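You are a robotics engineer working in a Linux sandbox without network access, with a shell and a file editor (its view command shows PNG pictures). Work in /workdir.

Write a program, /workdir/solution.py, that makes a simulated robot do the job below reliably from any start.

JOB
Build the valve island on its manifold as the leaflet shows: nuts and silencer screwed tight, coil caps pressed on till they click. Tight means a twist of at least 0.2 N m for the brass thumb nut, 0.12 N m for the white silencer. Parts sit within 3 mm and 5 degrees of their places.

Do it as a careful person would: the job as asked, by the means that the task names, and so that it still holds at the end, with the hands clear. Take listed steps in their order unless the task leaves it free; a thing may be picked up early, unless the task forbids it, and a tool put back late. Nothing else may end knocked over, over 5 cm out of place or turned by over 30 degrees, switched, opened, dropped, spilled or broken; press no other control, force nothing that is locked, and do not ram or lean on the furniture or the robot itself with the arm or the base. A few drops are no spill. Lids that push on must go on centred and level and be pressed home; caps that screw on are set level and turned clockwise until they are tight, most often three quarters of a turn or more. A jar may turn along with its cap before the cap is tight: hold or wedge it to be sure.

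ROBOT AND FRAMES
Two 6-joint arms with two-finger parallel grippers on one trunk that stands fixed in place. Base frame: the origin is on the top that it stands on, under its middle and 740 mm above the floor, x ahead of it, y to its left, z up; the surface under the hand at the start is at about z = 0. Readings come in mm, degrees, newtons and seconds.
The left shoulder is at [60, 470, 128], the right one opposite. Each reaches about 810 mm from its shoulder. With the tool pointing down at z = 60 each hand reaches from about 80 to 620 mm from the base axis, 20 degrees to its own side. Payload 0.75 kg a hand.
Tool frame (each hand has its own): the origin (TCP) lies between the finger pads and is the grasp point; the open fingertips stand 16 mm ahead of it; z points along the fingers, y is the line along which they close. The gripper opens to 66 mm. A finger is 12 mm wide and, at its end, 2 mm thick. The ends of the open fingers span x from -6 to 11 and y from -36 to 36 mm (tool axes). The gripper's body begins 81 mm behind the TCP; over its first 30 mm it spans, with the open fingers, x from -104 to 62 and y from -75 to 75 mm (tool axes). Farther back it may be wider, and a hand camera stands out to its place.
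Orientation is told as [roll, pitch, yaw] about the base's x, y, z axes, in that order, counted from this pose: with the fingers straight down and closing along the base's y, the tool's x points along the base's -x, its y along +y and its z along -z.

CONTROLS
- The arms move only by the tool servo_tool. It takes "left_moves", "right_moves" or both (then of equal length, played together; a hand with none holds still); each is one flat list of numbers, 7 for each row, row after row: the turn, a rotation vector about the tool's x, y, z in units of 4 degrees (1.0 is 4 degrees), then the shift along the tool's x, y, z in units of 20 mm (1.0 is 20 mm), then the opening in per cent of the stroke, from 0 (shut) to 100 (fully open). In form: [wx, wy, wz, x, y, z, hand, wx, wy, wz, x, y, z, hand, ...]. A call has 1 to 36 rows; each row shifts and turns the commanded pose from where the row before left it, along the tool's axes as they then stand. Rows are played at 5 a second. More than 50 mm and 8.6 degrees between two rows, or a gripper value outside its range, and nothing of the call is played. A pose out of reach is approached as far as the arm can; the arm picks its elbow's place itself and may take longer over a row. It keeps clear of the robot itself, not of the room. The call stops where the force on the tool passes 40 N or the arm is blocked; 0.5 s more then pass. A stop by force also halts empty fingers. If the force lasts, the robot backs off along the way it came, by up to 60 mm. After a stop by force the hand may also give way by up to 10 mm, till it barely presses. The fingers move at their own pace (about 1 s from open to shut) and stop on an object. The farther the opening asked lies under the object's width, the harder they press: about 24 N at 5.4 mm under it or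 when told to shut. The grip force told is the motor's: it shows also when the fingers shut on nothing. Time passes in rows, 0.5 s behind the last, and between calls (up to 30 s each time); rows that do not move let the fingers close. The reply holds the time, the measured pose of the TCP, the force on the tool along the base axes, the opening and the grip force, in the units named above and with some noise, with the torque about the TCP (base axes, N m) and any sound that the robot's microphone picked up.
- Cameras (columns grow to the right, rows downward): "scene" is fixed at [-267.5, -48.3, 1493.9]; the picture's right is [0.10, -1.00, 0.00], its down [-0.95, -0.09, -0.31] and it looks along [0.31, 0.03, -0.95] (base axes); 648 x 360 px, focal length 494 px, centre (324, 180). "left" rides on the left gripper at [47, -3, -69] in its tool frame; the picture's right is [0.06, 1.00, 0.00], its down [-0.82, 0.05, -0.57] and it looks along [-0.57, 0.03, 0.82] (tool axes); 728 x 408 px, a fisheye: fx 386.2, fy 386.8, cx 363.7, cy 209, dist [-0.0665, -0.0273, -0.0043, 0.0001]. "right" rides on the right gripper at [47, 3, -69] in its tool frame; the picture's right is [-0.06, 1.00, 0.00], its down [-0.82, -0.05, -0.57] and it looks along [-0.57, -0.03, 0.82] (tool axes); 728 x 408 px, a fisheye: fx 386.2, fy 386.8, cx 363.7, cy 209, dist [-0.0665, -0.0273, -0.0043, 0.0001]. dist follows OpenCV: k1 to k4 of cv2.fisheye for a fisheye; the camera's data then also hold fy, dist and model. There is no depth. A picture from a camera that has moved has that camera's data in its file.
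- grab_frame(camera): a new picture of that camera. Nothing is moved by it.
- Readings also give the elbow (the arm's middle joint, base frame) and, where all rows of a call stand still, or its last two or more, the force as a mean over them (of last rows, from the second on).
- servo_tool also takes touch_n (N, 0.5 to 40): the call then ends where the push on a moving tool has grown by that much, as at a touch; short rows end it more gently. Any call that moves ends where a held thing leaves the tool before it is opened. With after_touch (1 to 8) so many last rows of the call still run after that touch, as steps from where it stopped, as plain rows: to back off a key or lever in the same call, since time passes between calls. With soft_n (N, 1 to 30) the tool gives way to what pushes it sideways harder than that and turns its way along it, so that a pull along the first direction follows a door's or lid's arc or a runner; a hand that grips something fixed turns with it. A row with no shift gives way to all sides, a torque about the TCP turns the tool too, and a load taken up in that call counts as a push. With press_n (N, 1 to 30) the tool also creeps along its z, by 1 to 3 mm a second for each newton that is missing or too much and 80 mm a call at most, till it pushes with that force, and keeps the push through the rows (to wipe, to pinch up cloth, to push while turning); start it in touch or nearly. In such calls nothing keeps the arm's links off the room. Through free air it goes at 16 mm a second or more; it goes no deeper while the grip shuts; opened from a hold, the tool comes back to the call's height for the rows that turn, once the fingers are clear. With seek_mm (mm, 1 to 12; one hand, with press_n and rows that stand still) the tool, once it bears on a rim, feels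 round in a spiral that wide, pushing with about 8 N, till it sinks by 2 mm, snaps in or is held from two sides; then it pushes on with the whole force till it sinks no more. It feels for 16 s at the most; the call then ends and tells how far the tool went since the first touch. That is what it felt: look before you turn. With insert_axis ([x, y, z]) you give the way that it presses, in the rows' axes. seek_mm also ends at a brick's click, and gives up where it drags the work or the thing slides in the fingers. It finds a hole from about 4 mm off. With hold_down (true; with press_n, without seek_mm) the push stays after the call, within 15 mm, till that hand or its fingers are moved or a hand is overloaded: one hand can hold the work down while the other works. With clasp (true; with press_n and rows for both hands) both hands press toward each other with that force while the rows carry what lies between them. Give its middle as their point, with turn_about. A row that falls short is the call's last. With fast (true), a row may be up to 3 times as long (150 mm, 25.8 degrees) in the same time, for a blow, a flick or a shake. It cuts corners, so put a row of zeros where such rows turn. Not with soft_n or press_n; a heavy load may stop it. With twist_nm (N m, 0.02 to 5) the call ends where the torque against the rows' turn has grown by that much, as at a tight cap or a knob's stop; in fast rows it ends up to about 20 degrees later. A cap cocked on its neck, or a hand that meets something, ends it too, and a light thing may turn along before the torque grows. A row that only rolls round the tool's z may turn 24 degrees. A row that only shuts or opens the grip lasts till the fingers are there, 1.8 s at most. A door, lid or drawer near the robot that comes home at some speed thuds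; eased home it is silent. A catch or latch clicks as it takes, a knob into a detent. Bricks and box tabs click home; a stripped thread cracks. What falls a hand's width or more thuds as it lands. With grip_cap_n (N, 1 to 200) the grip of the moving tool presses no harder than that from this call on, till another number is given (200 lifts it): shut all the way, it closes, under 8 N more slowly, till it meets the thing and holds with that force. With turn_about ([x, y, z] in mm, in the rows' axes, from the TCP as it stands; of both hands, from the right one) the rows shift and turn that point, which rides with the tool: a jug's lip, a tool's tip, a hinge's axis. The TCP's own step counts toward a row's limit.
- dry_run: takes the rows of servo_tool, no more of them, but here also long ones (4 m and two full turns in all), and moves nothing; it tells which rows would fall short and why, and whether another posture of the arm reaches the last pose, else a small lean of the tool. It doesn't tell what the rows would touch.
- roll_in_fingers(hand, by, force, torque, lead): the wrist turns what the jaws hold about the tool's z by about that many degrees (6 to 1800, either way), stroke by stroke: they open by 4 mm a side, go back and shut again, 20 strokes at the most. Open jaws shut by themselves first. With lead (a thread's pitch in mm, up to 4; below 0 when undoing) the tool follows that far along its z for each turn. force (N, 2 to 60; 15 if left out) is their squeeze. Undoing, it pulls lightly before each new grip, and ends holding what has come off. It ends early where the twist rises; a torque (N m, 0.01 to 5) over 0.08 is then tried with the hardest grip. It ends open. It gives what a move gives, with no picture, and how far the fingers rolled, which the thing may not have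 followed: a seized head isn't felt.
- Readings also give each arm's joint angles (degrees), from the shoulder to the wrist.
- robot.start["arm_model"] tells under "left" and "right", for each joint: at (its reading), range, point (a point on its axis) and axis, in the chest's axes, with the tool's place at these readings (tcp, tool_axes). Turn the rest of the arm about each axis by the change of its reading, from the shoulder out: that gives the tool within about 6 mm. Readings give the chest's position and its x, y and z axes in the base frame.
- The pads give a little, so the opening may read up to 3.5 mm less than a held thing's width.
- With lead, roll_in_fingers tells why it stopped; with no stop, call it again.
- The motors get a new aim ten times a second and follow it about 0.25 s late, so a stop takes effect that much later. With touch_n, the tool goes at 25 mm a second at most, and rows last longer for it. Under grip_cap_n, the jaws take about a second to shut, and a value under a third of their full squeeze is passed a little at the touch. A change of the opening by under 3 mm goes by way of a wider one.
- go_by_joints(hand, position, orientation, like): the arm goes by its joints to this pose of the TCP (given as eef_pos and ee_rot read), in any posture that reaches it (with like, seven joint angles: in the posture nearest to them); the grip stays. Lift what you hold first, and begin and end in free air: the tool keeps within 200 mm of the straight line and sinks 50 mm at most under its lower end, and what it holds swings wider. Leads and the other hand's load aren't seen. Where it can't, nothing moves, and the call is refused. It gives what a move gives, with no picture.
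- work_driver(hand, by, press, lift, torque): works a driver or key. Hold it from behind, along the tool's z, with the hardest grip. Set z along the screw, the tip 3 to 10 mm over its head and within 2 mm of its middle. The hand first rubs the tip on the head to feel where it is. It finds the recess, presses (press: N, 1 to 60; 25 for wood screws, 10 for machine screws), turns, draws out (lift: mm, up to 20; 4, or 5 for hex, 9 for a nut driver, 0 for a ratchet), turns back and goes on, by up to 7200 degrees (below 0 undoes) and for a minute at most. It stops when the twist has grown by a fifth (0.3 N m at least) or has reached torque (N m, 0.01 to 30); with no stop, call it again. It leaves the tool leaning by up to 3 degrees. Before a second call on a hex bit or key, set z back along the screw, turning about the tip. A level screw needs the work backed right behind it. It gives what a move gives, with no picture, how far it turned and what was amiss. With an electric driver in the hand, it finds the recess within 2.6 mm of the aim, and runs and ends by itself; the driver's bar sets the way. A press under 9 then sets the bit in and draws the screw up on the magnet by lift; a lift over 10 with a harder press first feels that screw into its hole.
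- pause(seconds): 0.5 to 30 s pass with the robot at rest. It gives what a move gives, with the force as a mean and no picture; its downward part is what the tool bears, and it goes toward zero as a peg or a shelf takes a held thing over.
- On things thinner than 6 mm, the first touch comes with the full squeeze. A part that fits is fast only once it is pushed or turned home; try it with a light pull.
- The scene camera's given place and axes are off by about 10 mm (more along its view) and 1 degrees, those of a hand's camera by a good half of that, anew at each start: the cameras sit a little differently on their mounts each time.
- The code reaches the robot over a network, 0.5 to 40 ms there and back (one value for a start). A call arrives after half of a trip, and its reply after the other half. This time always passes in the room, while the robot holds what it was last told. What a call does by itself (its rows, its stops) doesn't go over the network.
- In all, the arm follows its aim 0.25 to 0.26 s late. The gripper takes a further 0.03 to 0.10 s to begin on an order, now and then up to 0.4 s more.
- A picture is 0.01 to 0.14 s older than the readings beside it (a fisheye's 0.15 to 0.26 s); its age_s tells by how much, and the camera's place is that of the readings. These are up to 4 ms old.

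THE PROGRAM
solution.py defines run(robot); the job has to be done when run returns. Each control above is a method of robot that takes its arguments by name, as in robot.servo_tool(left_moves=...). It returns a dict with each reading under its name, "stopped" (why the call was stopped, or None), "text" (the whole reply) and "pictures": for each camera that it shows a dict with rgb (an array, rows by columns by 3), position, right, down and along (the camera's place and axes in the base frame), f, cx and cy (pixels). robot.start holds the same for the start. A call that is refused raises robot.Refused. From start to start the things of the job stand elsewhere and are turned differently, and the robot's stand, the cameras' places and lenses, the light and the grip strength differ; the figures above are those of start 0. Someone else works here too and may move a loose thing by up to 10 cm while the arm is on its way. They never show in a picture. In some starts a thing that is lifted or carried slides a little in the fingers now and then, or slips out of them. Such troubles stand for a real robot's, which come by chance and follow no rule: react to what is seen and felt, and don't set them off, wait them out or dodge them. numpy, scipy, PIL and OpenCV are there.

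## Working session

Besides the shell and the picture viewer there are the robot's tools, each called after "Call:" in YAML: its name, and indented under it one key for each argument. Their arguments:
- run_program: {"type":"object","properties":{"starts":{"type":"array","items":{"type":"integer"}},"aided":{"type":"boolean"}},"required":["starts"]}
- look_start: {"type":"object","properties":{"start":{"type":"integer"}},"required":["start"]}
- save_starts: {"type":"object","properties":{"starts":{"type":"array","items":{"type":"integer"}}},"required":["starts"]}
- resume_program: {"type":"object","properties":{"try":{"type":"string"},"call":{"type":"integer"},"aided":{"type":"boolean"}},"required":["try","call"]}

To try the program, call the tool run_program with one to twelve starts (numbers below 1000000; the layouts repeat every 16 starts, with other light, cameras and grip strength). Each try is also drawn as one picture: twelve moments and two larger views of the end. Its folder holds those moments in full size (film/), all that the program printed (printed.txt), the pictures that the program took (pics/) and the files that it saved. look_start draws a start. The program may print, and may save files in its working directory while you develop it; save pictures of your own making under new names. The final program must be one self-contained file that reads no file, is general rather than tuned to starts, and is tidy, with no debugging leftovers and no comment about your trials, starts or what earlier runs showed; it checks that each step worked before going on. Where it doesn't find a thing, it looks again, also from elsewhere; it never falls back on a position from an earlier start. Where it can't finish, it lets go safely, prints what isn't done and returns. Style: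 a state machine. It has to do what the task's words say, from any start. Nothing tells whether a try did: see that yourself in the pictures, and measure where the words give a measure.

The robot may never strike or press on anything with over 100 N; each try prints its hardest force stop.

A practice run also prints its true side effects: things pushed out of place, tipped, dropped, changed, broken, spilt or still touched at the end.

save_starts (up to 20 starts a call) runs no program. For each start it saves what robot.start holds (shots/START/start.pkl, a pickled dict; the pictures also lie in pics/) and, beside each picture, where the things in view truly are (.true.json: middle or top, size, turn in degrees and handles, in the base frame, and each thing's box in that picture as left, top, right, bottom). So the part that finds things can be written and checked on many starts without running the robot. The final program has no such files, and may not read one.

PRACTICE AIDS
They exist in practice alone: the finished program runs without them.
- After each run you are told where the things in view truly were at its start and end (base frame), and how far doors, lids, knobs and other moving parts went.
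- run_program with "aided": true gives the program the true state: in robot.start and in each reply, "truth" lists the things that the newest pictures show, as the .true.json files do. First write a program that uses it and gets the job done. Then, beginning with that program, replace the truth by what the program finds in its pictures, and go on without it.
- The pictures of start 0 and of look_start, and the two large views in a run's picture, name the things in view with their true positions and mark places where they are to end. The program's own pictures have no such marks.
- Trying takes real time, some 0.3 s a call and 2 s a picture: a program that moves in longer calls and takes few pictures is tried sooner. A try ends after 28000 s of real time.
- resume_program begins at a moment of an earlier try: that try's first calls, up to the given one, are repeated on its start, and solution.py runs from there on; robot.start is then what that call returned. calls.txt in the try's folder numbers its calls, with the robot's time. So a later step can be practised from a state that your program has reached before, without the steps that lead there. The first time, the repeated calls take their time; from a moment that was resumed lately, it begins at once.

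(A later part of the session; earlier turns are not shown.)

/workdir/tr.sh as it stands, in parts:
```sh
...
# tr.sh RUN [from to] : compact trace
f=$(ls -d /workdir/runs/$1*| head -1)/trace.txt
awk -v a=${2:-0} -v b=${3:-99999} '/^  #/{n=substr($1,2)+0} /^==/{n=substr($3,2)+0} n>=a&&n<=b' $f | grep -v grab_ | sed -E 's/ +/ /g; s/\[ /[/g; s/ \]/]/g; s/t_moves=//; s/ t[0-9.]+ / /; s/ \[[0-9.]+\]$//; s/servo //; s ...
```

```bash
cd /workdir; cat src/b_shapes.py | sed -n 150,381p
```

```text
    for y in (-STUD_Y, STUD_Y):
        shape.post(STUD_X, y, (DECK, STUD_SHOULDER), 6.9, "any", rims=(False, True))
        shape.post(STUD_X, y, (STUD_SHOULDER, STUD_TOP), 2.9, "any", rims=(False, False))
    return shape


def plate_shape():
    shape = Shape().box((-34.85, 34.85), (-12.9, 12.9), (0.5, PLATE_HEIGHT - 0.5), "green")
    for x, radius in ((-28, 3.17), (-14, 4.1), (0, 4.1), (14, 4.1), (28, 3.17)):
        shape.rim(x, 0, PLATE_HEIGHT - 0.5, radius, "any")
    return shape


def valve_shape():
    shape = Shape().box((-34.75, 34.75), (-12.8, 12.8), (0, VALVE_HEIGHT), "any")
    shape.box((32.2, 34.75), (-12.8, 12.8), (VALVE_HEIGHT, 26), "any")
    shape.post(TUBE_X, 0, (VALVE_HEIGHT, TUBE_TOP - 2), 4.47, "any", rims=(True, False))
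    return shape.rim(TUBE_X, 0, TUBE_TOP - 0.6, 3.6, "any")


def coil_shape():
    shape = Shape().box((-13.87, 13.87), (-12.87, 12.87), (0, COIL_HEIGHT), "any").rim(0, 0, COIL_HEIGHT, 5.2, "any")
    shape.rim(0, 0, 0, 5.2, "any", facing=-1).box((-17.9, -13.87), (-8.8, 8.8), (8.3, 25.9), "any")
    shape.box((-24.9, -17.9), (-2.8, 2.8), (11.6, 12.4), "brass")
    for y in (-5, 5):
        shape.box((-24.9, -17.9), (y - 0.4, y + 0.4), (16.3, 22), "brass")
    return shape


def bar_shape():
    shape = Shape(5).box((-133.9, 133.9), (-7.93, 7.93), (0.2, BAR_HEIGHT - 0.2), "any")
    return shape.rim(-STUD_Y, 0, BAR_HEIGHT, 3.55, "any").rim(STUD_Y, 0, BAR_HEIGHT, 3.55, "any")


def cap_shape():
    shape = Shape().post(0, 0, (0, 12.2), 9.47, "yellow").post(0, 0, (12.2, 14), 8.05)
    return shape.rim(0, 0, 14, 8.05, "any").rim(0, 0, 0, 4.8, "any", facing=-1)


def nut_shape():
    shape = Shape().post(0, 0, (0, 6.5), 7, "any", rims=(True, False)).rim(0, 0, 0, 3.35, "any", facing=-1)
    shape.post(0, 0, (6.5, 15), 12.55, "brass", rims=(True, False))
    return shape.post(0, 0, (15, 15.8), 11.8).rim(0, 0, 15.8, 12.1, "any").rim(0, 0, 15.8, 3.35, "any")


def silencer_shape():
    shape = Shape().post(0, 0, (0, 10), 6, "dark", rims=(True, False)).post(0, 0, (10, 17), 11.4)
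    return shape.post(0, 0, (17, 49.6), 11.47, "any").rim(0, 0, 51.1, 9.9, "any")


def rest_shape():
    """The wooden rest of the clamp bar, which lies along its x on two cross pieces."""
    shape = Shape(3).box((-79, 79), (-7.6, 7.6), (0, 4.5), "yellow")
    for xs in ((-91, -79), (79, 91)):
        shape.box(xs, (-20, 20), (0, REST_HEIGHT), "yellow")
    return shape


def leaflet_shape():
    """The board in its own plane: x runs up it from the middle of its foot."""
    shape = Shape(4).box((0, 297), (-211, 211), (-4, 0))
    for start, end, out in (((0, -210), (0, 210), (-1, 0, 0)), ((0, 210), (297, 210), (0, 1, 0)),
                            ((0, -210), (297, -210), (0, -1, 0))):
        shape.line((*start, 0), (*end, 0), UP, 0, out, "light")
    return shape


def robot_shape():
    """The mast, and the room that the robot keeps free round the arms' feet, in its base frame."""
    shape = Shape().post(-10, 0, (0, 45), 50).post(-10, 0, (45, 100), 38).post(-15, 0, (100, 700), 22)
    for x, y, _ in SHOULDERS.values():
        shape.post(x, y, (0, 92), 100).post(x, y, (92, 170), 55)
    return shape


TIPS = np.array([4.0, 0.0, 16.0])  # The point between the fingertips, in the tool's frame.


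def finger_shape(width):
    """Three sharp edges of each finger, in the tool's frame."""
    shape = Shape()
    for sign in (-1, 1):
        y = sign * width / 2
        for start, end, out in (((9, y, 16), (-1, y, 16), UP),
                                ((-1.8, y + sign * 0.15, 14), (-15.6, y + sign * 4, -23.5), (-1, 0, 0)),
                                ((9.2, y + sign * 2.7, 14), (14, y + sign * 13.5, -10.5), (1, sign, 0))):
            shape.line(start, end, -UP, 0, out, "dark")
    return shape


def finger_corners(width, sign, z):
    """The corners of a cut through one finger, in the tool's frame."""
    back = 16 - z
    return [(x, sign * (width / 2 + y), z) for x in (-1.2 - 0.37 * back, 9 + 0.2 * back)
            for y in (0.1 * back, 2 + 0.44 * back)]


@functools.lru_cache
def hand_points(width):
    """Points over the fingers, their rail, the two camera cases and the wrist, in the tool's frame."""
    boxes = [((-22, 22), (-77, 77), (-104, -79)), ((22, 60), (-11, 11), (-91, -71)),
             ((-112, -38), (-22, 22), (-138, -90)), ((-38, 38), (-38, 38), (-220, -104))]
    points = [grid(*(np.linspace(low, high, (high - low) // 18 + 2) for low, high in box)) for box in boxes]
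    for sign, back in itertools.product((-1, 1), (0, 4, 9, 15, 22, 30, 39, 49, 60, 72)):
        ys = sign * (width / 2 + np.linspace(0.1 * back, min(2 + 0.44 * back, 28), 2 + back // 25))
        points.append(grid(np.linspace(-1.2 - 0.37 * back, 9 + 0.27 * back, 3 + back // 12), ys, [16 - back]))
    return np.concatenate(points)


def clearance(points, things, limit=20.0):
    """How near the points come to any of these (shape, pose) pairs, up to the limit."""
    for shape, pose in things:
        (middle, half), local = shape.bounds, apply(inverse(pose), points)
        near = local[(np.abs(local - middle) < half + max(limit, 0)).all(1)]
        limit = min(limit, shape.distance(near).min()) if len(near) else limit
    return limit


MANIFOLD, LEAFLET, BAR_REST, ROBOT = manifold_shape(), leaflet_shape(), rest_shape(), robot_shape()
LEAFLET_LEAN = shift(z=4) @ turn(1, -61 * DEG)
TABLE = np.array([[-415.0, -590.0], [365.0, 590.0]])

# Colours against the table's grey: the ranges of red, green and blue as shares of the greatest, and of that.
COLOURS = {"green": ((0, 0.78), (1, 1), (0, 0.85), (0.25, 9)), "blue": ((0, 0.75), (0, 0.9), (1, 1), (0.3, 9)),
           "yellow": ((0.88, 1), (0.85, 1), (0, 0.62), (0.4, 9)), "brass": ((0.95, 1), (0.6, 1), (0, 0.78), (0.3, 9)),
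           "white": ((0.85, 1), (0.85, 1), (0.8, 1), (1.05, 9)), "grey": ((0.85, 1), (0.85, 1), (0.85, 1), (0.62, 9)),
           "black": ((0.8, 1), (0.8, 1), (0.8, 1), (0, 0.85)), "steel": ((0.93, 1), (0.85, 1), (0.75, 1), (0.2, 1.3))}


@dataclass(eq=False)
class Kind:
    """A kind of part. Its frame is at its foot, with x along its length; the fingers close along its y."""
    name: str
    count: int
    shape: Shape
    colour: str
    length: float
    width: float
    top: float
    ends: int  # How many turns about z leave it alike; 0 if it is round.
    patches: list  # Where its top shows its colour.
    middle: float  # How far over its foot the middle of its main body is.
    hold: float  # How far over its foot the fingertips take it.
    entry: float  # How far over its seat it first meets what guides it.
    handles: tuple  # Where a fallen one can be pinched: x, z, the axis that the fingers close along, and the span.
    falls: tuple = ()  # How else it can lie, as an axis and degrees; the first is half-way back to upright.
    places: tuple = (0,)  # Where along it the fingertips may take it.
    leans: tuple = (0, -15, 15)  # The hand's pitches in degrees with which it can be fitted.
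    raised: float = 0.0  # How far over the table it may lie.
    short: float = 0.0  # How far over its seat it may stop before it is let go, screwed or pressed.
    twist: float = 0.0  # The twist in N m that makes it tight.
    squeeze: float = 200.0  # The most that the fingers press while they turn it; they slip before its thread strips.

    def points(self):
        """Points over its solids."""
        middle, half = self.shape.bounds
        points = middle + grid(*(np.linspace(-size, size, int(size / 3) + 2) for size in half))
        return points[self.shape.distance(points) < 2]

    def body(self):
        """Its main body alone, which looks alike several ways round."""
        zs, length, width = (2 * self.middle - self.top, self.top), self.length / 2, self.width / 2
        if self.ends:
            return Shape(2).box((-length, length), (-width, width), zs, "any")
        return Shape().post(0, 0, zs, width, "any")

    def twins(self):
        """The turns that leave its main body much the same, but not the whole part."""
        size = np.array([self.length, self.width, self.top])
        turns = [each for each in QUARTER_TURNS if np.abs(np.abs(each[:3, :3]) @ size - size).max() < 5.5]
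        different = {np.rint(each[:3, :3] if self.ends else each[:3, 2]).astype(int).tobytes(): each for each in turns}
        return [about(self.middle * UP, each) for each in different.values()]

    def lying(self, pose):
        """The part turned as in this pose, with the middle of its body over the origin and touching the table."""
        x, y, _ = apply(pose, self.middle * UP)
        return shift(-x, -y, -apply(pose, self.points)[:, 2].min()) @ pose

    def postures(self):
        return [np.eye(4)] + [self.lying(turn(axis, angle * DEG)) for axis, angle in self.falls]


def valve_kind(name, colour):
    return Kind(name, 2, valve_shape(), colour, length=70, width=26, top=VALVE_HEIGHT, ends=1,
                patches=list(itertools.product(range(-28, 9, 6), (-8, 0, 8))), middle=11.5, hold=10, entry=8,
                handles=((0, 12, 1, 26), (-18, 12, 1, 26), (18, 12, 1, 26), (TUBE_X, 46, 0, 9), (TUBE_X, 46, 1, 9)),
                falls=((1, -90), (0, 90), (0, -90), (1, 90), (1, -142)), places=(0, -6, 8, -14))


def ring(radius):
    return [(radius * np.cos(angle), radius * np.sin(angle)) for angle in np.arange(8) * np.pi / 4]


PLATE = Kind("seal plate", 4, plate_shape(), "green", length=70, width=26, top=PLATE_HEIGHT, ends=2,
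             patches=list(itertools.product(range(-28, 29, 7), (-8.5, 8.5))), middle=2, hold=-1, entry=11,
             handles=((0, 2, 1, 26), (-22, 2, 1, 26), (22, 2, 1, 26), (0, 2, 2, 3), (-22, 2, 2, 3), (22, 2, 2, 3)),
             raised=14, short=3.5)
BLUE_VALVE, SILVER_VALVE = valve_kind("blue valve", "blue"), valve_kind("silver valve", "grey")
BAR = Kind("clamp bar", 1, bar_shape(), "steel", length=268, width=16, top=BAR_HEIGHT, ends=2,
           patches=[(x, 0) for x in range(-108, 109, 9)], middle=4, hold=0.5,
           entry=STUD_TOP - DECK - PLATE_HEIGHT - VALVE_HEIGHT, handles=((0, 4, 1, 16),), leans=(-10,), raised=4)
NUT = Kind("brass nut", 2, nut_shape(), "brass", length=25, width=25, top=16, ends=0,
           patches=ring(8), middle=11, hold=5, entry=15, handles=((0, 11, 1, 25), (0, 8, 2, 16)),
           falls=((1, 90), (1, 50), (1, 180)), places=(-4,), short=6, twist=0.2)
SILENCER = Kind("silencer", 1, silencer_shape(), "white", length=23, width=23, top=51, ends=0,
                patches=ring(5), middle=34, hold=35, entry=8, handles=((0, 38, 1, 23),),
                falls=((1, 90), (1, 180)), places=(-4,), short=3.5, twist=0.12, squeeze=24)
COIL = Kind("coil", 4, coil_shape(), "black", length=28, width=26, top=COIL_HEIGHT, ends=1,
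            patches=ring(9), middle=15, hold=13, entry=TUBE_TOP - VALVE_HEIGHT,
            handles=((0, 15, 1, 26), (0, 15, 2, 30)), falls=((1, 90), (0, 90), (0, -90), (1, 180), (1, -56)))
CAP = Kind("coil cap", 4, cap_shape(), "yellow", length=19, width=19, top=14, ends=0,
           patches=[(0, 0), *ring(3)], middle=7, hold=3, entry=10, handles=((0, 7, 1, 19), (0, 7, 2, 14)),
           falls=((1, 90), (1, 180)), short=3)
KINDS = (PLATE, BLUE_VALVE, CAP, NUT, BAR, COIL, SILENCER, SILVER_VALVE)


def leaflet_steps():
    """The kinds of part and their seats in the world, in the leaflet's order."""
    plate_top = DECK + PLATE_HEIGHT
    valve_top = plate_top + VALVE_HEIGHT
    valves = (BLUE_VALVE, SILVER_VALVE, SILVER_VALVE, BLUE_VALVE)
    return [*((PLATE, shift(0, y, DECK)) for y in STATIONS),
            *((kind, shift(0, y, plate_top)) for kind, y in zip(valves, STATIONS)),
            (BAR, shift(STUD_X, 0, valve_top) @ turn(2, np.pi / 2)),
            *((NUT, shift(STUD_X, y, valve_top + BAR_HEIGHT)) for y in (STUD_Y, -STUD_Y)),
            (SILENCER, shift(*EXHAUST, DECK - 8)),
            *((COIL, shift(TUBE_X, y, valve_top)) for y in STATIONS),
            *((CAP, shift(TUBE_X, y, valve_top + COIL_HEIGHT)) for y in STATIONS)]
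```

```bash
cd /workdir; python3 - <<'E'
import cv2,numpy as np,glob
ims=[]
for n in (622,629,657,660,664,668):
    im=cv2.imread(glob.glob(f'runs/030_start170/pics/{n}_*.png')[0]); im=(255*(im/255.)**.75).astype(np.uint8)
    im=im[100:380,200:530] if n<668 else cv2.resize(im,(330,280))
    im=cv2.resize(im,None,fx=1.5,fy=1.5,interpolation=cv2.INTER_CUBIC); cv2.putText(im,str(n),(5,20),0,.7,(0,0,255),2); ims.append(im)
cv2.imwrite('v/a.png',np.vstack([np.hstack(ims[:3]),np.hstack(ims[3:])]))
E
```

```text
(no output)
```

View /workdir/v/a.png

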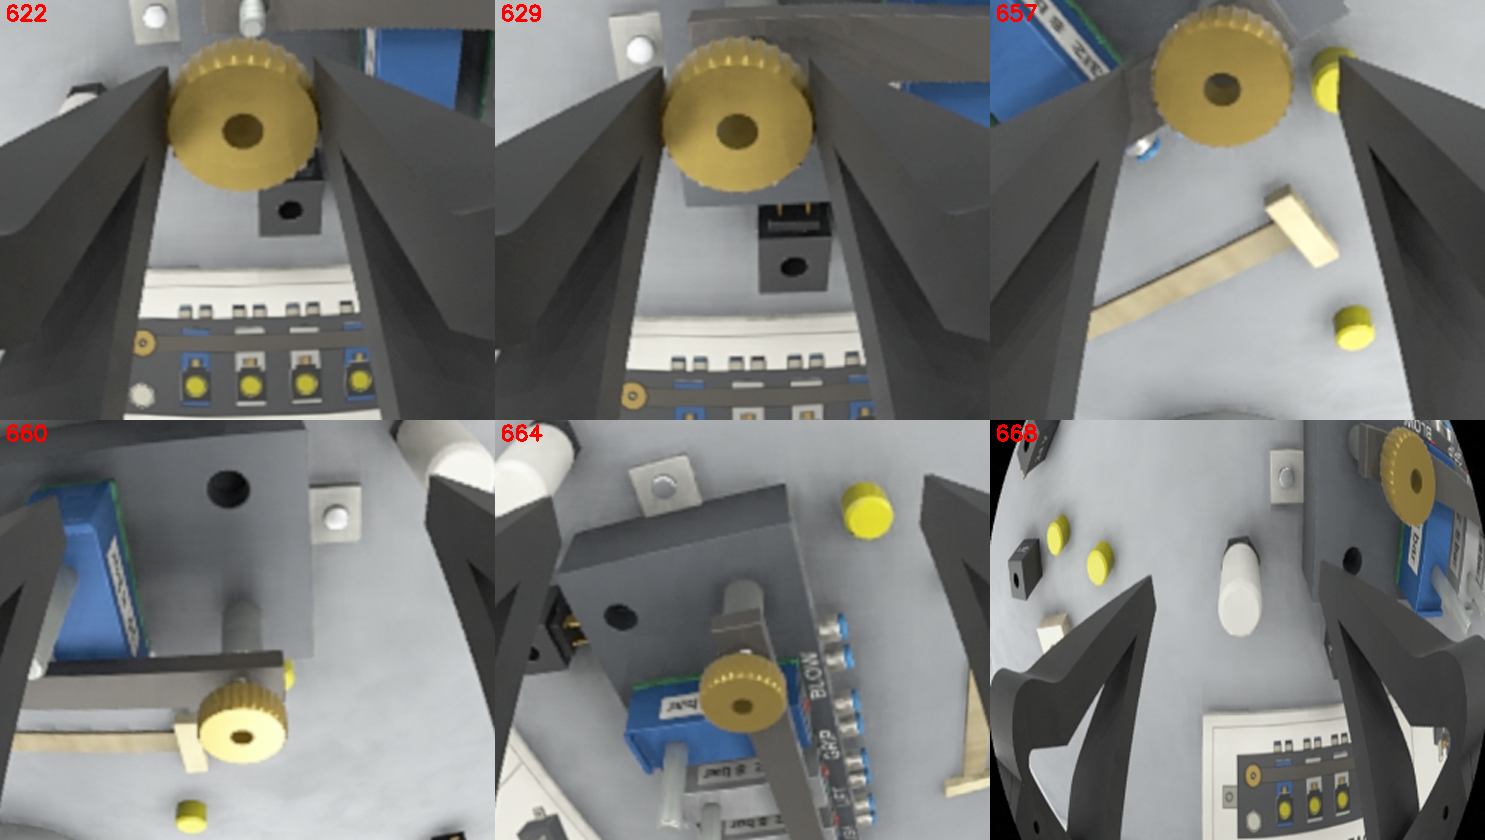

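```bash
cd /workdir; sed -n 470,540p runs/030_start170/calls.txt | awk '{printf "%s:%.1f%s ", $1, $2-p, substr($4,1,1); p=$2}'; echo; cat > strokes.py <<'E'
import sys,glob
for run in sys.argv[1:]:
    L=[l.split() for l in open(run+'/calls.txt')]; L=[(int(l[0]),float(l[1]),l[3]) for l in L if l and l[0].isdigit()]
    D=[(n,t-p[1],k) for p,(n,t,k) in zip(L,L[1:])]
    groups=[]; cur=[]
    for i,(n,d,k) in enumerate(D):
        if k=='grab_frame':
            if cur: groups.append(cur)
            cur=[]
        else: cur.append((n,round(d,1),k))
    out=[]
    for g in groups:
        small=0; best=0
        for n,d,k in g:
            small=small+1 if k=='servo_tool' and 1.0<=d<=1.3 else 0; best=max(best,small)
        full=[n for n,d,k in g if k=='servo_tool' and 5.4<=d<=6.2]
        if best>=4 or len(full)>2: out.append(f"@{g[0][0]} full {len(full)} small {best}")
    print(run[-8:],' | '.join(out))
E
python3 strokes.py runs/030_start* runs/031_start*
```

```text
470:773.3s 471:3.6s 472:2.3s 473:1.5s 474:5.6s 475:1.3s 476:3.5s 477:2.4s 478:1.5s 479:6.0s 480:1.3s 481:3.6s 482:2.3s 483:1.5s 484:6.4s 485:1.3s 486:3.6s 487:1.5s 488:7.1s 489:1.4s 490:3.5s 491:1.4s 492:6.7s 493:1.3s 494:3.6s 495:2.3s 496:1.5s 497:2.9s 498:0.7g 499:1.4s 500:1.1s 501:2.3s 502:2.4s 503:1.5s 504:1.2s 505:1.1s 506:1.1s 507:1.2s 508:1.1s 509:1.1s 510:1.2s 511:1.1s 512:1.1s 513:1.2s 514:1.1s 515:1.1s 516:1.2s 517:1.1s 518:1.2s 519:1.3s 520:1.1s 521:1.6s 522:1.1s 523:1.1s 524:1.2s 525:1.1s 526:1.1s 527:1.2s 528:1.1s 529:1.1s 530:1.2s 531:1.1s 532:1.1s 533:1.2s 534:1.1s 535:1.1s 536:1.2s 537:1.3s 538:1.1s 539:2.4s 540:2.3s 
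start160 @412 full 1 small 9 | @518 full 0 small 6 | @695 full 0 small 4 | @719 full 0 small 4
start161 @436 full 0 small 4 | @490 full 1 small 6 | @567 full 1 small 4 | @740 full 0 small 6 | @764 full 0 small 6
start162 @470 full 2 small 6 | @548 full 0 small 7 | @625 full 1 small 5 | @723 full 0 small 4 | @750 full 0 small 4 | @825 full 0 small 4
start163 @368 full 5 small 12 | @457 full 2 small 4 | @535 full 2 small 5
start164 @468 full 1 small 4 | @545 full 1 small 6 | @700 full 0 small 4 | @748 full 0 small 6 | @807 full 0 small 4
start165 @298 full 0 small 4 | @341 full 1 small 5 | @419 full 0 small 10 | @541 full 0 small 6 | @589 full 0 small 4 | @636 full 0 small 6 | @663 full 0 small 4
start166 @437 full 0 small 9 | @515 full 1 small 5
start167 @395 full 1 small 6 | @476 full 5 small 12 | @558 full 2 small 6 | @656 full 0 small 4 | @904 full 0 small 4
start168 @138 full 0 small 4 | @405 full 1 small 8 | @483 full 1 small 8
start169 @430 full 3 small 3 | @506 full 2 small 8
start170 @444 full 5 small 17 | @575 full 0 small 11 | @622 full 0 small 5
start171 @439 full 4 small 17 | @562 full 0 small 16 | @676 full 0 small 6 | @752 full 0 small 4 | @833 full 0 small 4
start172 @328 full 0 small 4 | @392 full 3 small 5 | @470 full 7 small 5 | @549 full 4 small 2 | @662 full 0 small 4
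start173 @514 full 0 small 4 | @537 full 1 small 5
start174 @469 full 2 small 23 | @581 full 2 small 4 | @653 full 2 small 5
start175 @436 full 5 small 7 | @520 full 0 small 7 | @716 full 0 small 4
start178 @474 full 1 small 4 | @553 full 0 small 8 | @632 full 0 small 4
start180 @458 full 3 small 3 | @534 full 2 small 5
start183 @362 full 0 small 4 | @387 full 2 small 5 | @466 full 2 small 11 | @543 full 2 small 6 | @633 full 0 small 6 | @664 full 0 small 6
start185 @427 full 0 small 7 | @502 full 4 small 7
start188 @425 full 0 small 4 | @610 full 1 small 5 | @685 full 7 small 6 | @761 full 3 small 4
start189 @461 full 4 small 4 | @643 full 2 small 5 | @848 full 0 small 4
start190 @571 full 3 small 8 | @685 full 3 small 6 | @765 full 0 small 4
start191 @441 full 7 small 4 | @517 full 1 small 16 | @609 full 3 small 2
```

```bash
cd /workdir; cat > strokes.py <<'E'
import sys,glob
for run in sys.argv[1:]:
    L=[l.split() for l in open(run+'/calls.txt')]; L=[(int(l[0]),float(l[1]),l[3]) for l in L if l and l[0].isdigit()]
    D=[(n,t-p[1],k) for p,(n,t,k) in zip(L,L[1:])]
    groups=[]; cur=[]
    for i,(n,d,k) in enumerate(D):
        if k=='grab_frame':
            if cur: groups.append(cur)
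            cur=[]
        else: cur.append((n,round(d,1),k))
    out=[]
    for g in groups:
        full=[b[1] for a,b,c in zip(g,g[1:],g[2:]) if b[2]=='servo_tool' and 4.9<=b[1]<=9 and 1.2<=a[1]<=1.9 and c[1]<1.7]
        if len(full)>1 or len(g)>24 and g[0][0]>300: out.append(f"@{g[0][0]}+{len(g)}: {len(full)}")
    print(run[-8:],' | '.join(out))
E
python3 strokes.py runs/030_start* runs/031_start*
```

```text
start160 @412+70: 4 | @518+62: 7 | @594+33: 3
start161 @490+61: 8 | @567+61: 5 | @642+33: 4
start162 @470+62: 8 | @548+63: 7 | @625+35: 3
start163 @368+73: 1 | @457+64: 8 | @535+38: 4
start164 @468+61: 3 | @545+63: 8 | @624+38: 3
start165 @341+62: 8 | @419+55: 2 | @488+37: 2
start166 @359+60: 7 | @437+64: 8 | @515+35: 3
start167 @395+63: 6 | @476+68: 8 | @558+36: 1
start168 @405+61: 8 | @483+63: 8 | @560+34: 4
start169 @430+58: 8 | @506+68: 3 | @588+35: 2
start170 @444+108: 9 | @575+27: 0 | @622+36: 2
start171 @439+107: 3 | @562+100: 2 | @676+41: 2
start172 @392+61: 7 | @470+65: 8 | @549+32: 4
start173 @537+70: 3 | @625+60: 5 | @699+35: 2
start174 @469+94: 3 | @581+56: 8 | @653+32: 4
start175 @436+68: 2 | @520+57: 2 | @591+36: 1
start178 @474+60: 8 | @553+65: 6 | @632+35: 3
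start180 @458+60: 3 | @534+62: 8 | @611+34: 4
start183 @387+57: 6 | @466+62: 8 | @543+39: 2
start185 @427+59: 8 | @502+65: 2 | @581+34: 2
start188 @610+57: 7 | @685+62: 8 | @761+38: 4
start189 @461+61: 2 | @643+63: 8 | @723+35: 3
start190 @571+62: 5 | @685+61: 8 | @765+40: 3
start191 @441+60: 2 | @517+78: 2 | @609+34: 1
```

```bash
cd /workdir; for f in runs/02[1-9]_start*/trace.txt; do awk -v f=$f '/^== /{st=$2; what=$8" "$9} /seek_mm/{print f, st, what, $1}' $f; done | sed 's/runs\///; s/\/trace.txt//' | head -60; cat x_tight.py; cat tr.sh
```

```text
022_start36 mount seal plate[ #162
022_start36 mount coil[ 17. #738
022_start41 mount seal plate[ #179
022_start41 mount silver valve[ #287
022_start41 mount blue valve[ #311
022_start41 mount coil[ 17. #913
023_start12 mount seal plate[ #223
023_start14 mount silver valve[ #315
023_start14 mount clamp bar[-22. #426
023_start26 mount seal plate[ #200
023_start39 mount seal plate[ #158
023_start70 mount seal plate[ #140
023_start70 mount seal plate[ #187
023_start70 mount silver valve[ #339
023_start70 mount silver valve[ #349
023_start70 mount silver valve[ #357
023_start70 mount silver valve[ #386
023_start70 mount silver valve[ #393
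024_start13 mount seal plate[ #223
024_start13 mount blue valve[ #246
024_start13 mount silver valve[ #269
024_start13 mount coil cap[ #852
024_start15 mount silver valve[ #265
024_start15 mount coil cap[17. #829
024_start26 mount seal plate[ #179
024_start26 mount silver valve[ #328
024_start26 mount clamp bar[-22. #432
024_start86 mount blue valve[ #308
024_start86 mount coil[17. 72.] #600
025_start102 mount blue valve[ #310
025_start42 mount silver valve[ #253
025_start42 mount brass nut[-22. #389
026_start17 mount silver valve[ #306
026_start17 mount coil[17. 72.] #816
026_start17 mount coil[ 17. #1031
026_start34 mount clamp bar[-22. #431
026_start34 mount brass nut[ #556
026_start34 mount coil[ 17. #796
026_start40 mount brass nut[ #519
026_start40 mount coil cap[17. #789
026_start48 mount clamp bar[-22. #439
026_start48 mount brass nut[-22. #464
026_start48 mount coil[17. 24.] #765
026_start48 mount coil[17. 24.] #779
026_start48 mount coil[17. 24.] #822
026_start48 mount coil[17. 24.] #835
026_start48 mount coil[17. 24.] #849
026_start48 mount coil[17. 24.] #894
026_start48 mount coil[17. 24.] #907
026_start48 mount coil[17. 24.] #988
026_start48 mount coil[17. 24.] #1004
026_start48 mount coil[17. 24.] #1017
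026_start48 mount coil[17. 24.] #1071
026_start48 mount coil[17. 24.] #1083
026_start48 mount coil[17. 24.] #1126
026_start48 mount coil[17. 24.] #1138
026_start48 mount coil[17. 24.] #1151
026_start48 mount coil[17. 24.] #1194
026_start48 mount coil[17. 24.] #1207
026_start48 mount coil[17. 24.] #1220
_finish = Job.finish
def _fin(job):
    if not any(p.kind is COIL and p.mounted for p in job.parts):
        for part in [p for p in job.parts if p.kind.twist and p.mounted]:
            try:
                kind = part.kind; seat = min((s for k, s in leaflet_steps() if k is kind), key=lambda s: apart(s, part.pose))
                arm = min(job.arms, key=lambda a: a.radius(seat[:3, 3])); job.use(arm); job.part, job.seat = part, seat
                job.travel(shift(z=30) @ turning_pose(arm, kind, seat), kind.width + 12)
                for way in (1, -1):
                    job.take_for_turning(0.0); out = []; q0 = arm.q[5]
                    for _ in range(12):
                        arm.roll_to(arm.goal[5] + way * 3.5 * DEG); out.append(f'{(arm.q[5] - q0) / DEG:.0f}:{arm.twist:.2f}')
                        if way > 0 and arm.twist > kind.twist + 0.04: break
                    print(kind.name, seat[1, 3], 'cw' if way > 0 else 'ccw', ' '.join(out))
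                arm.grip(kind.width + 12); arm.lift(40)
            except Trouble as t: print('test trouble', t); job.arm.grip(45); job.arm.lift(40)
    _finish(job)
Job.finish = _fin
#!/bin/bash
# tr.sh RUN [from to] : compact trace
f=$(ls -d /workdir/runs/$1*| head -1)/trace.txt
awk -v a=${2:-0} -v b=${3:-99999} '/^  #/{n=substr($1,2)+0} /^==/{n=substr($3,2)+0} n>=a&&n<=b' $f | grep -v grab_ | sed -E 's/ +/ /g; s/\[ /[/g; s/ \]/]/g; s/t_moves=//; s/ t[0-9.]+ / /; s/ \[[0-9.]+\]$//; s/servo //; s/real [0-9]+ cpu [0-9]+ //' | cut -c1-${W:-200}
```

```bash
cd /workdir; python3 - <<'E'
import glob
for run in sorted(glob.glob('runs/03[01]_start*')):
    L=[l.split() for l in open(run+'/calls.txt')]; L=[(int(l[0]),float(l[1]),l[3]) for l in L if l and l[0].isdigit()]
    D=[(n,t-p[1],k) for p,(n,t,k) in zip(L,L[1:])]
    print(run[-8:],[(b[0],round(b[1],1)) for a,b,c in zip(D,D[1:],D[2:]) if a[2]=='grab_frame' and b[2]=='servo_tool' and c[2]=='go_by_joints' and b[1]>5.5 ])
E
```

```text
start160 [(392, 9.3), (650, 19.1)]
start161 [(318, 6.7), (490, 6.2)]
start162 [(683, 6.5)]
start163 [(704, 10.0)]
start164 [(426, 6.6), (786, 19.0)]
start165 []
start166 [(222, 17.5), (310, 7.9), (589, 8.9), (636, 7.4)]
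start167 [(375, 6.7), (737, 6.5)]
start168 [(248, 17.3), (662, 7.8), (776, 5.6)]
start169 []
start170 [(575, 10.7)]
start171 []
start172 [(620, 7.5)]
start173 [(320, 9.2), (806, 9.9)]
start174 [(301, 5.6), (417, 7.4)]
start175 []
start178 []
start180 [(284, 7.8)]
start183 []
start185 [(680, 9.1)]
start188 [(330, 12.2)]
start189 [(361, 7.4), (461, 7.5)]
start190 [(905, 9.7)]
start191 []
```

```bash
cd /workdir; W=190 ./tr.sh 025_start42 378 402; echo; W=190 ./tr.sh 026_start34 548 570; echo;  W=190 ./tr.sh 026_start40 510 532
```

```text
 #378 r 2 [94.7 -62.3 24.6] e[1.3 4.2 8.1] w40.5 g0.1 F[-1.0, -3.6, 13.0] T0.07
 #379 r 4 p_cap_n=200 [95.5 -62.1 25.8] e[0.8 0.2 1.2] w25.0 g25.6 F[-2.3, -1.6, -0.1] T-0.05
 #380 r 6 [96.5 -60.3 51.4] e[1.8 1.9 1.8] w25.0 g25.9 F[0.3, 1.0, -4.4] T-0.07
== mount @380 brass nut[-22. 120.] part [93.4 -62.19 -1.99 -0.]
 #381 r 16 [-23.3 121.8 133.] e[-1.4 1.8 8.2] w25.0 g25.5 F[1.4, 7.4, 1.9] T-0.01
 fit brass nut s0.18 n116 at [-23.19 122.45 105.61 -89.92] tilt 1.0 d [-0.03 0.02 0. -0.32 0.5 0.42]
 fit brass nut s0.62 n110 at [-20.42 121.9 105.92 -89.92] tilt 4.9 d [-0.19 0.01 -0. 0.23 -0.06 0.06]
 fit brass nut s0.51 n112 at [-18.08 122.02 104.88 -89.92] tilt 10.0 d [-0.04 0. 0. 0.13 -0.86 0.59]
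 fit group s0.76 n2425 at [0.49 0.7 -0.83 0.01] tilt 0.1 d [0.1 0.04 0.01 0.49 0.7 -0.83]
 #383 r 8 [-20.3 121.6 109.8] e[2.1 0.8 -1.3] w25.0 g25.9 F[3.6, 11.6, 0.8] T0.01
 #384 r 9 [-20.8 120.7 107.1] e[1.6 -0.1 -4.] w25.0 g26.4 F[1.8, 5.5, -0.6] T0.01
 #385 r 9 [-21.3 120.3 107.5] e[1.1 -0.4 -3.6] w25.0 g26.0 F[1.4, 5.3, -0.4] T0.03
 #386 r 9 [-21.5 121.8 108.2] e[0.9 1. -2.9] w25.0 g25.2 F[3.3, 13.4, 1.3] T-0.01
 landed [-22.4 120.77 111.08] [0.13 0.32 -0.01 -0.34 0.98 3.03] sag [0.07 1.19 -0.04 0.25 0.47 0.01]
 #387 r 3 [-21.5 121.5 108.1] e[0.9 0.7 4.3] w25.0 g25.7 F[2.5, 10.5, 6.2] T0.04
 fit brass nut s0.62 n110 at [-21.14 121.9 80.36 -90.02] tilt 0.8 d [-0.21 0.01 0. -0.01 0.22 -0.16]
 fit brass nut s0.62 n110 at [-21.14 121.9 80.36 -90.02] tilt 0.8 d [-0.21 0.01 0. -0.01 0.22 -0.16]
 fit brass nut s0.37 n113 at [-18.46 121.93 78.34 -90.01] tilt 5.0 d [-0.08 0.04 -0. -0.02 -0.28 0.05]
 fit group s0.75 n2057 at [-0.03 0.05 -0.48 -0.02] tilt 0.0 d [0.01 0.02 -0.02 -0.03 0.05 -0.48]
 #389 r 4 press_n=12 seek_mm=4 [-21.9 119.3 97.8] e[0.6 -1.5 -5.9] w25.0 g26.3 F[0.8, 3.4, 1.2] T-0.03 ['the right tool went since the first touch: [-0.2, -2.4, -10.4]', 'stopped in row 4 (r
 #390 go_by r [-21.9 119.3 97.7] e[0. -0. -0.1] w25.0 g26.3 F[0.6, 2.4, 1.9] T-0.03
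 #391 r 1 [-21.8 119.3 97.7] e[0.1 0. -0.] w25.0 g26.1 F[-0.2, 2.4, 2.3] T-0.04
 #392 r 3 [-21.2 119.7 97.7] e[0.6 0.4 -0.] w33.9 g0.1 F[0.7, 3.1, 0.5] T-0.04
== screw @392 brass nut[-22. 120.] part [-20.23 120.31 70.39 -90.14]
 #393 r 3 [-20.5 120. 97.8] e[1.3 0.7 0.1] w37.2 g0.1 F[0.5, 2.9, 0.9] T-0.03
 #394 r 6 [-21.9 118.3 91.] e[1.4 -0.9 -3.] w37.2 g0.1 F[-4.7, -12.3, -2.3] T-0.03
 #395 r 13 [-21.7 118.7 90.3] e[1.5 -0.5 -3.7] w37.2 g0.0 F[-3.2, -6.3, -0.5] T-0.01
 #396 r 8 [-21.6 118.1 85.8] e[1.7 -1. -4.1] w37.2 g0.1 F[5.7, 13.7, 1.6] T0.00
 #397 r 9 [-21.6 118.9 89.7] e[1.7 -0.3 -0.1] w37.2 g0.2 F[3.5, 13.1, 1.5] T-0.01
 landed [-23.22 119.13 90.] [-0.09 0.13 0.1 1.2 1.19 0.28] sag [0.07 1.27 0.27 0.22 0.21 -0.15]
 #398 r 3 p_cap_n=200.0 [-22.8 119.5 90.] e[0.4 0.3 0.2] w24.8 g26.3 F[1.7, 5.6, 0.6] T0.03
 #399 r 25 wist_nm=0.1 [-21.7 119.3 89.2] e[1.5 0.2 -0.7] w24.8 g26.5 F[3.0, 5.6, 0.3] T-0.01
 #400 r 3 [-22.1 117.9 89.5] e[1.1 -1.2 -0.3] w36.8 g0.1 F[0.3, 1.2, -2.3] T-0.02
 #401 r 15 [-21.9 118.7 88.9] e[1.3 -0.4 -1.] w36.8 g0.0 F[1.0, 2.9, -0.9] T-0.02
 #402 r 3 p_cap_n=200.0 [-23. 119.3 88.9] e[0.2 0.2 -1.] w25.0 g25.7 F[2.6, 7.9, -0.5] T0.01

 #548 r 6 [-39. -264.4 47.1] e[1.1 0.2 2.7] w24.3 g27.0 F[-0.2, 0.1, -3.8] T0.01
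== mount @548 brass nut[-22. -120.] part [-40.63 -264.46 -2.03 -0.]
 #549 r 12 [-21.5 -121.1 114.] e[0.2 -1.1 -4.9] w24.3 g27.1 F[-3.3, -3.3, -0.9] T0.01
 fit brass nut s0.85 n101 at [-21.66 -121.62 92.77 -0.06] tilt 0.8 d [0.08 0.07 0. 0.42 -0.05 0.64]
 fit brass nut s0.83 n101 at [-21.54 -121.64 92.65 -0.06] tilt 0.7 d [0.08 -0.08 -0. -0.17 -0.06 0.52]
 fit brass nut s0.54 n101 at [-21.18 -121.54 93.06 -0.] tilt 4.5 d [0. 0.11 0. 0.03 0.03 -0.14]
 fit group s0.67 n1471 at [-0.31 -0.63 -0.46 0.07] tilt 0.0 d [-0.04 0.02 0.07 -0.31 -0.63 -0.46]
 fit group s0.67 n1473 at [-0.37 -0.63 -0.5 0.07] tilt 0.1 d [-0.04 0.07 0.07 -0.37 -0.63 -0.5]
 #551 r 8 [-20.2 -120.1 106.7] e[2.1 0.4 1.3] w24.3 g27.3 F[0.6, 0.0, 2.5] T-0.01
 #552 r 9 [-22.4 -121.3 105.3] e[-0.1 -0.8 -0.1] w24.3 g27.1 F[-0.1, 0.5, 2.7] T0.00
 #553 r 9 [-22.9 -120.9 104.8] e[-0.6 -0.4 -0.6] w24.3 g27.2 F[-0.3, -0.8, 1.9] T-0.02
 landed [-22.3 -120.52 105.42] [-0.22 -0.09 0.23 0.56 -0.36 0.6] sag [-0.28 1.32 -0.09 0.03 0.73 -0.12]
 #554 r 3 [-23.1 -120.7 102.] e[-0.8 -0.1 3.6] w24.3 g26.8 F[0.2, -0.3, 11.5] T-0.01
 fit brass nut s0.84 n101 at [-22.84 -120.43 81.4 -0.08] tilt 0.6 d [-0.08 -0.14 0. -0.34 0.03 0.52]
 fit brass nut s0.84 n101 at [-22.84 -120.43 81.4 -0.08] tilt 0.6 d [-0.08 -0.14 0. -0.34 0.03 0.52]
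 fit brass nut s0.45 n106 at [-20.45 -120.52 80.37 -0.15] tilt 10.3 d [-0.01 0.07 0. -0.19 -0.06 0.04]
 fit group s0.71 n1199 at [0.04 -0.08 -0.18 0.07] tilt 0.0 d [0.03 0. 0.07 0.04 -0.08 -0.18]
 fit group s0.72 n1198 at [0.12 0.23 -0.4 0.12] tilt 0.1 d [0.15 0.01 0.12 0.12 0.23 -0.4]
 #556 r 4 press_n=12 seek_mm=4 [-21.2 -119.6 88.] e[1.1 0.9 -10.4] w23.9 g26.5 F[5.6, 4.2, 10.7] T-0.00 ['the right tool went since the first touch: [0.4, 0.1, -4.3]']
 #557 go_by r [-21.2 -119.7 88.1] e[0. -0.1 0.1] w23.9 g26.8 F[2.1, 1.2, 5.5] T0.01
 #558 r 1 [-21.2 -119.7 88.1] e[0. 0. 0.] w23.9 g26.4 F[1.9, 1.3, 4.0] T0.04
 #559 r 3 [-21.3 -118. 87.3] e[-0.1 1.7 -0.8] w33.3 g0.0 F[3.1, 4.7, 0.6] T0.02
== screw @559 brass nut[-22. -120.] part [-21.1 -119.64 67.32 -0.68]
 #560 r 3 [-21.7 -118. 87.1] e[-0.5 1.7 -1.] w37.2 g0.2 F[3.2, 2.7, 0.7] T-0.01
 #561 r 12 [-21.8 -118. 87.1] e[-0.6 1.7 -1.] w37.2 g0.1 F[1.0, 1.5, -0.2] T-0.03
 #562 r 9 [-25. -120.1 88.6] e[-1.6 0.3 -1.4] w37.2 g0.1 F[-0.2, 0.6, 2.4] T-0.02
 #563 r 9 [-23.5 -119.3 90.6] e[-0.1 1.1 0.6] w37.2 g0.0 F[0.5, 0.2, 2.6] T-0.01
 landed [-23.43 -120.46 90.] [0.04 0.17 -0.04 0.28 -1.09 -0.61] sag [-0.17 1.12 0.39 0.03 0.18 0.02]
 #564 r 3 p_cap_n=200.0 [-23.5 -120.3 89.7] e[-0.1 0.1 -0.3] w24.9 g27.1 F[-1.3, -1.8, 5.7] T0.03
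 #565 r 25 wist_nm=0.1 [-21.1 -121.2 88.8] e[2.3 -0.8 -1.2] w24.8 g26.8 F[2.8, 1.8, 5.9] T0.03
 #566 r 3 [-23.8 -119.4 88.5] e[-0.3 1. -1.5] w36.7 g0.1 F[0.8, -0.1, 2.6] T0.01
 #567 r 15 [-25.8 -120.1 87.1] e[-2.3 0.4 -2.9] w36.7 g0.0 F[-1.4, -1.5, 0.7] T0.01
 #568 r 9 [-24.2 -120.8 90.7] e[-0.8 -0.4 0.7] w36.7 g0.0 F[0.9, 0.4, 2.4] T-0.02
 landed [-23.43 -120.46 90.] [0.25 0.16 -0.35 -0.86 0.12 -0.69] sag [-0.17 1.12 0.39 0.03 0.18 -0.22]
 #569 r 3 p_cap_n=200.0 [-24.1 -120.5 90.2] e[-0.7 -0.1 0.2] w24.8 g27.3 F[-2.0, -1.1, 5.4] T0.02
 #570 r 25 wist_nm=0.1 [-21. -121.6 89.4] e[2.4 -1.2 -0.6] w24.8 g26.7 F[1.0, -0.9, 5.2] T0.03

 #510 r 6 [118.5 -48.7 39.3] e[-0.3 0.1 -3.8] w24.4 g24.9 F[-0.9, -0.7, -3.7] T0.00
== mount @510 brass nut[-22. -120.] part [117.28 -49.62 -1.8 -0.]
 #511 r 12 [-20. -118.4 112.6] e[0.5 1.5 -4.3] w24.6 g25.0 F[3.8, 3.2, 1.3] T0.00
 fit brass nut s0.83 n100 at [-20.86 -118.74 93.95 -60.] tilt 0.6 d [-0.11 -0.05 0. 0.52 0.56 1.13]
 fit brass nut s0.84 n100 at [-20.9 -118.72 94.01 -60.] tilt 0.6 d [-0.08 -0.04 0. 0.13 -0.08 -0.21]
 fit brass nut s0.51 n101 at [-20.43 -118.64 94.1 -60.08] tilt 4.7 d [0.01 -0.02 0. -0.03 -0.19 0.35]
 fit group s0.70 n1613 at [-0.13 -0.84 0.07 -0.02] tilt 0.0 d [-0.03 -0.03 -0.02 -0.13 -0.84 0.07]
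 fit group s0.72 n1610 at [-0.17 -1.21 0.29 -0.08] tilt 0.2 d [-0.19 -0.13 -0.08 -0.17 -1.21 0.29]
 #513 r 8 [-20.9 -118.5 108.3] e[0.6 2.2 4.9] w24.6 g25.0 F[1.6, -0.3, 1.9] T-0.00
 #514 r 9 [-20.5 -120.8 104.4] e[1. -0.2 1.] w24.6 g25.1 F[1.3, 1.1, 2.3] T-0.02
 #515 r 9 [-21.4 -121.4 105.5] e[0. -0.7 2.1] w24.6 g24.7 F[0.8, 1.5, 2.3] T0.01
 #516 r 9 [-21.6 -122. 104.5] e[-0.2 -1.4 1.] w24.6 g24.9 F[1.4, 1.7, 2.2] T-0.02
 landed [-21.45 -120.66 103.41] [-0.14 -0.19 -0.01 0.16 -1.35 -1.05] sag [0.18 1.37 0.01 -0.01 0.37 -0.01]
 #517 r 3 [-21. -121.7 100.1] e[0.5 -1.1 3.7] w24.6 g25.3 F[0.6, 0.1, 10.2] T-0.00
 fit brass nut s0.83 n100 at [-21.74 -121.79 81.4 -60.11] tilt 0.2 d [-0.09 0.08 -0. -0.01 -0.06 -0.]
 fit brass nut s0.50 n105 at [-19.6 -121.66 80.61 -60.54] tilt 10.2 d [-0.03 -0.03 0. -0.33 -0.35 0.01]
 fit brass nut s0.83 n100 at [-21.74 -121.79 81.4 -60.11] tilt 0.2 d [-0.09 0.08 -0. -0.01 -0.06 -0.]
 fit group s0.70 n1277 at [-0.04 -0.71 0.19 0.02] tilt 0.0 d [0. -0.02 0.02 -0.04 -0.71 0.19]
 fit group s0.69 n1273 at [-0.14 -0.91 0.37 0.03] tilt 0.1 d [-0.05 -0.01 0.03 -0.14 -0.91 0.37]
 #519 r 4 press_n=12 seek_mm=4 [-21.4 -119.9 83.5] e[0. 0.8 -12.9] w23.0 g24.8 F[0.0, 0.9, 2.6] T-0.01 ['the right tool went since the first touch: [-0.7, 0.1, -6.4]', 'stopped in row 4 (rig
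 #520 go_by r [-21.4 -119.9 83.5] e[0. -0. 0.] w23.0 g25.3 F[1.9, 2.5, 2.0] T0.04
 #521 r 1 [-21.4 -119.9 83.5] e[0. 0. 0.] w23.0 g25.3 F[3.7, 3.1, 0.9] T0.03
 #522 r 3 [-20.9 -119.4 83.5] e[0.5 0.5 0.] w31.9 g0.1 F[3.8, 3.4, 0.3] T-0.00
== screw @522 brass nut[-22. -120.] part [-22.02 -120.13 64.71 -60.74]
 #523 r 3 [-21.2 -119.9 82.4] e[0.2 -0. -1.1] w36.8 g0.1 F[3.9, 4.8, -0.8] T-0.01
 #524 r 5 [-23.9 -121.1 95.6] e[-0.4 -0.9 1.6] w36.8 g0.1 F[0.5, 0.4, -2.9] T0.02
 #525 r 11 [-22.4 -121. 98.] e[1.1 -0.7 4.] w36.8 g0.0 F[0.4, 0.8, -3.1] T-0.02
 #526 r 8 [-21.5 -121.7 91.5] e[2. -1.4 1.5] w36.8 g0.0 F[1.0, 0.4, 1.9] T0.02
 #527 r 9 [-21.8 -121.1 89.3] e[1.6 -0.8 -0.7] w36.8 g0.1 F[0.5, 0.5, 1.9] T-0.05
 landed [-23.48 -120.25 90.] [0.19 0. 0.06 1.48 1.1 0.72] sag [0.18 1.22 0.05 -0.02 0.27 -0.05]
 #528 r 3 p_cap_n=200.0 [-22.7 -120.2 89.] e[0.8 0.1 -1.] w24.9 g24.7 F[2.1, 1.5, 5.7] T-0.03
 #529 r 25 wist_nm=0.1 [-21.9 -119.6 88.2] e[1.6 0.6 -1.8] w24.3 g25.2 F[2.9, 4.6, 3.3] T0.07
 #530 r 3 [-23.1 -120.7 87.8] e[0.4 -0.4 -2.2] w37.3 g0.0 F[0.7, 1.2, 0.5] T0.01
 #531 r 15 [-24.5 -123. 85.9] e[-1. -2.7 -4.1] w37.3 g0.1 F[-0.8, -0.6, 0.2] T-0.06
 #532 r 9 [-21.8 -120.8 89.8] e[1.7 -0.5 -0.2] w37.3 g0.1 F[1.1, 1.1, 2.8] T-0.00
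```

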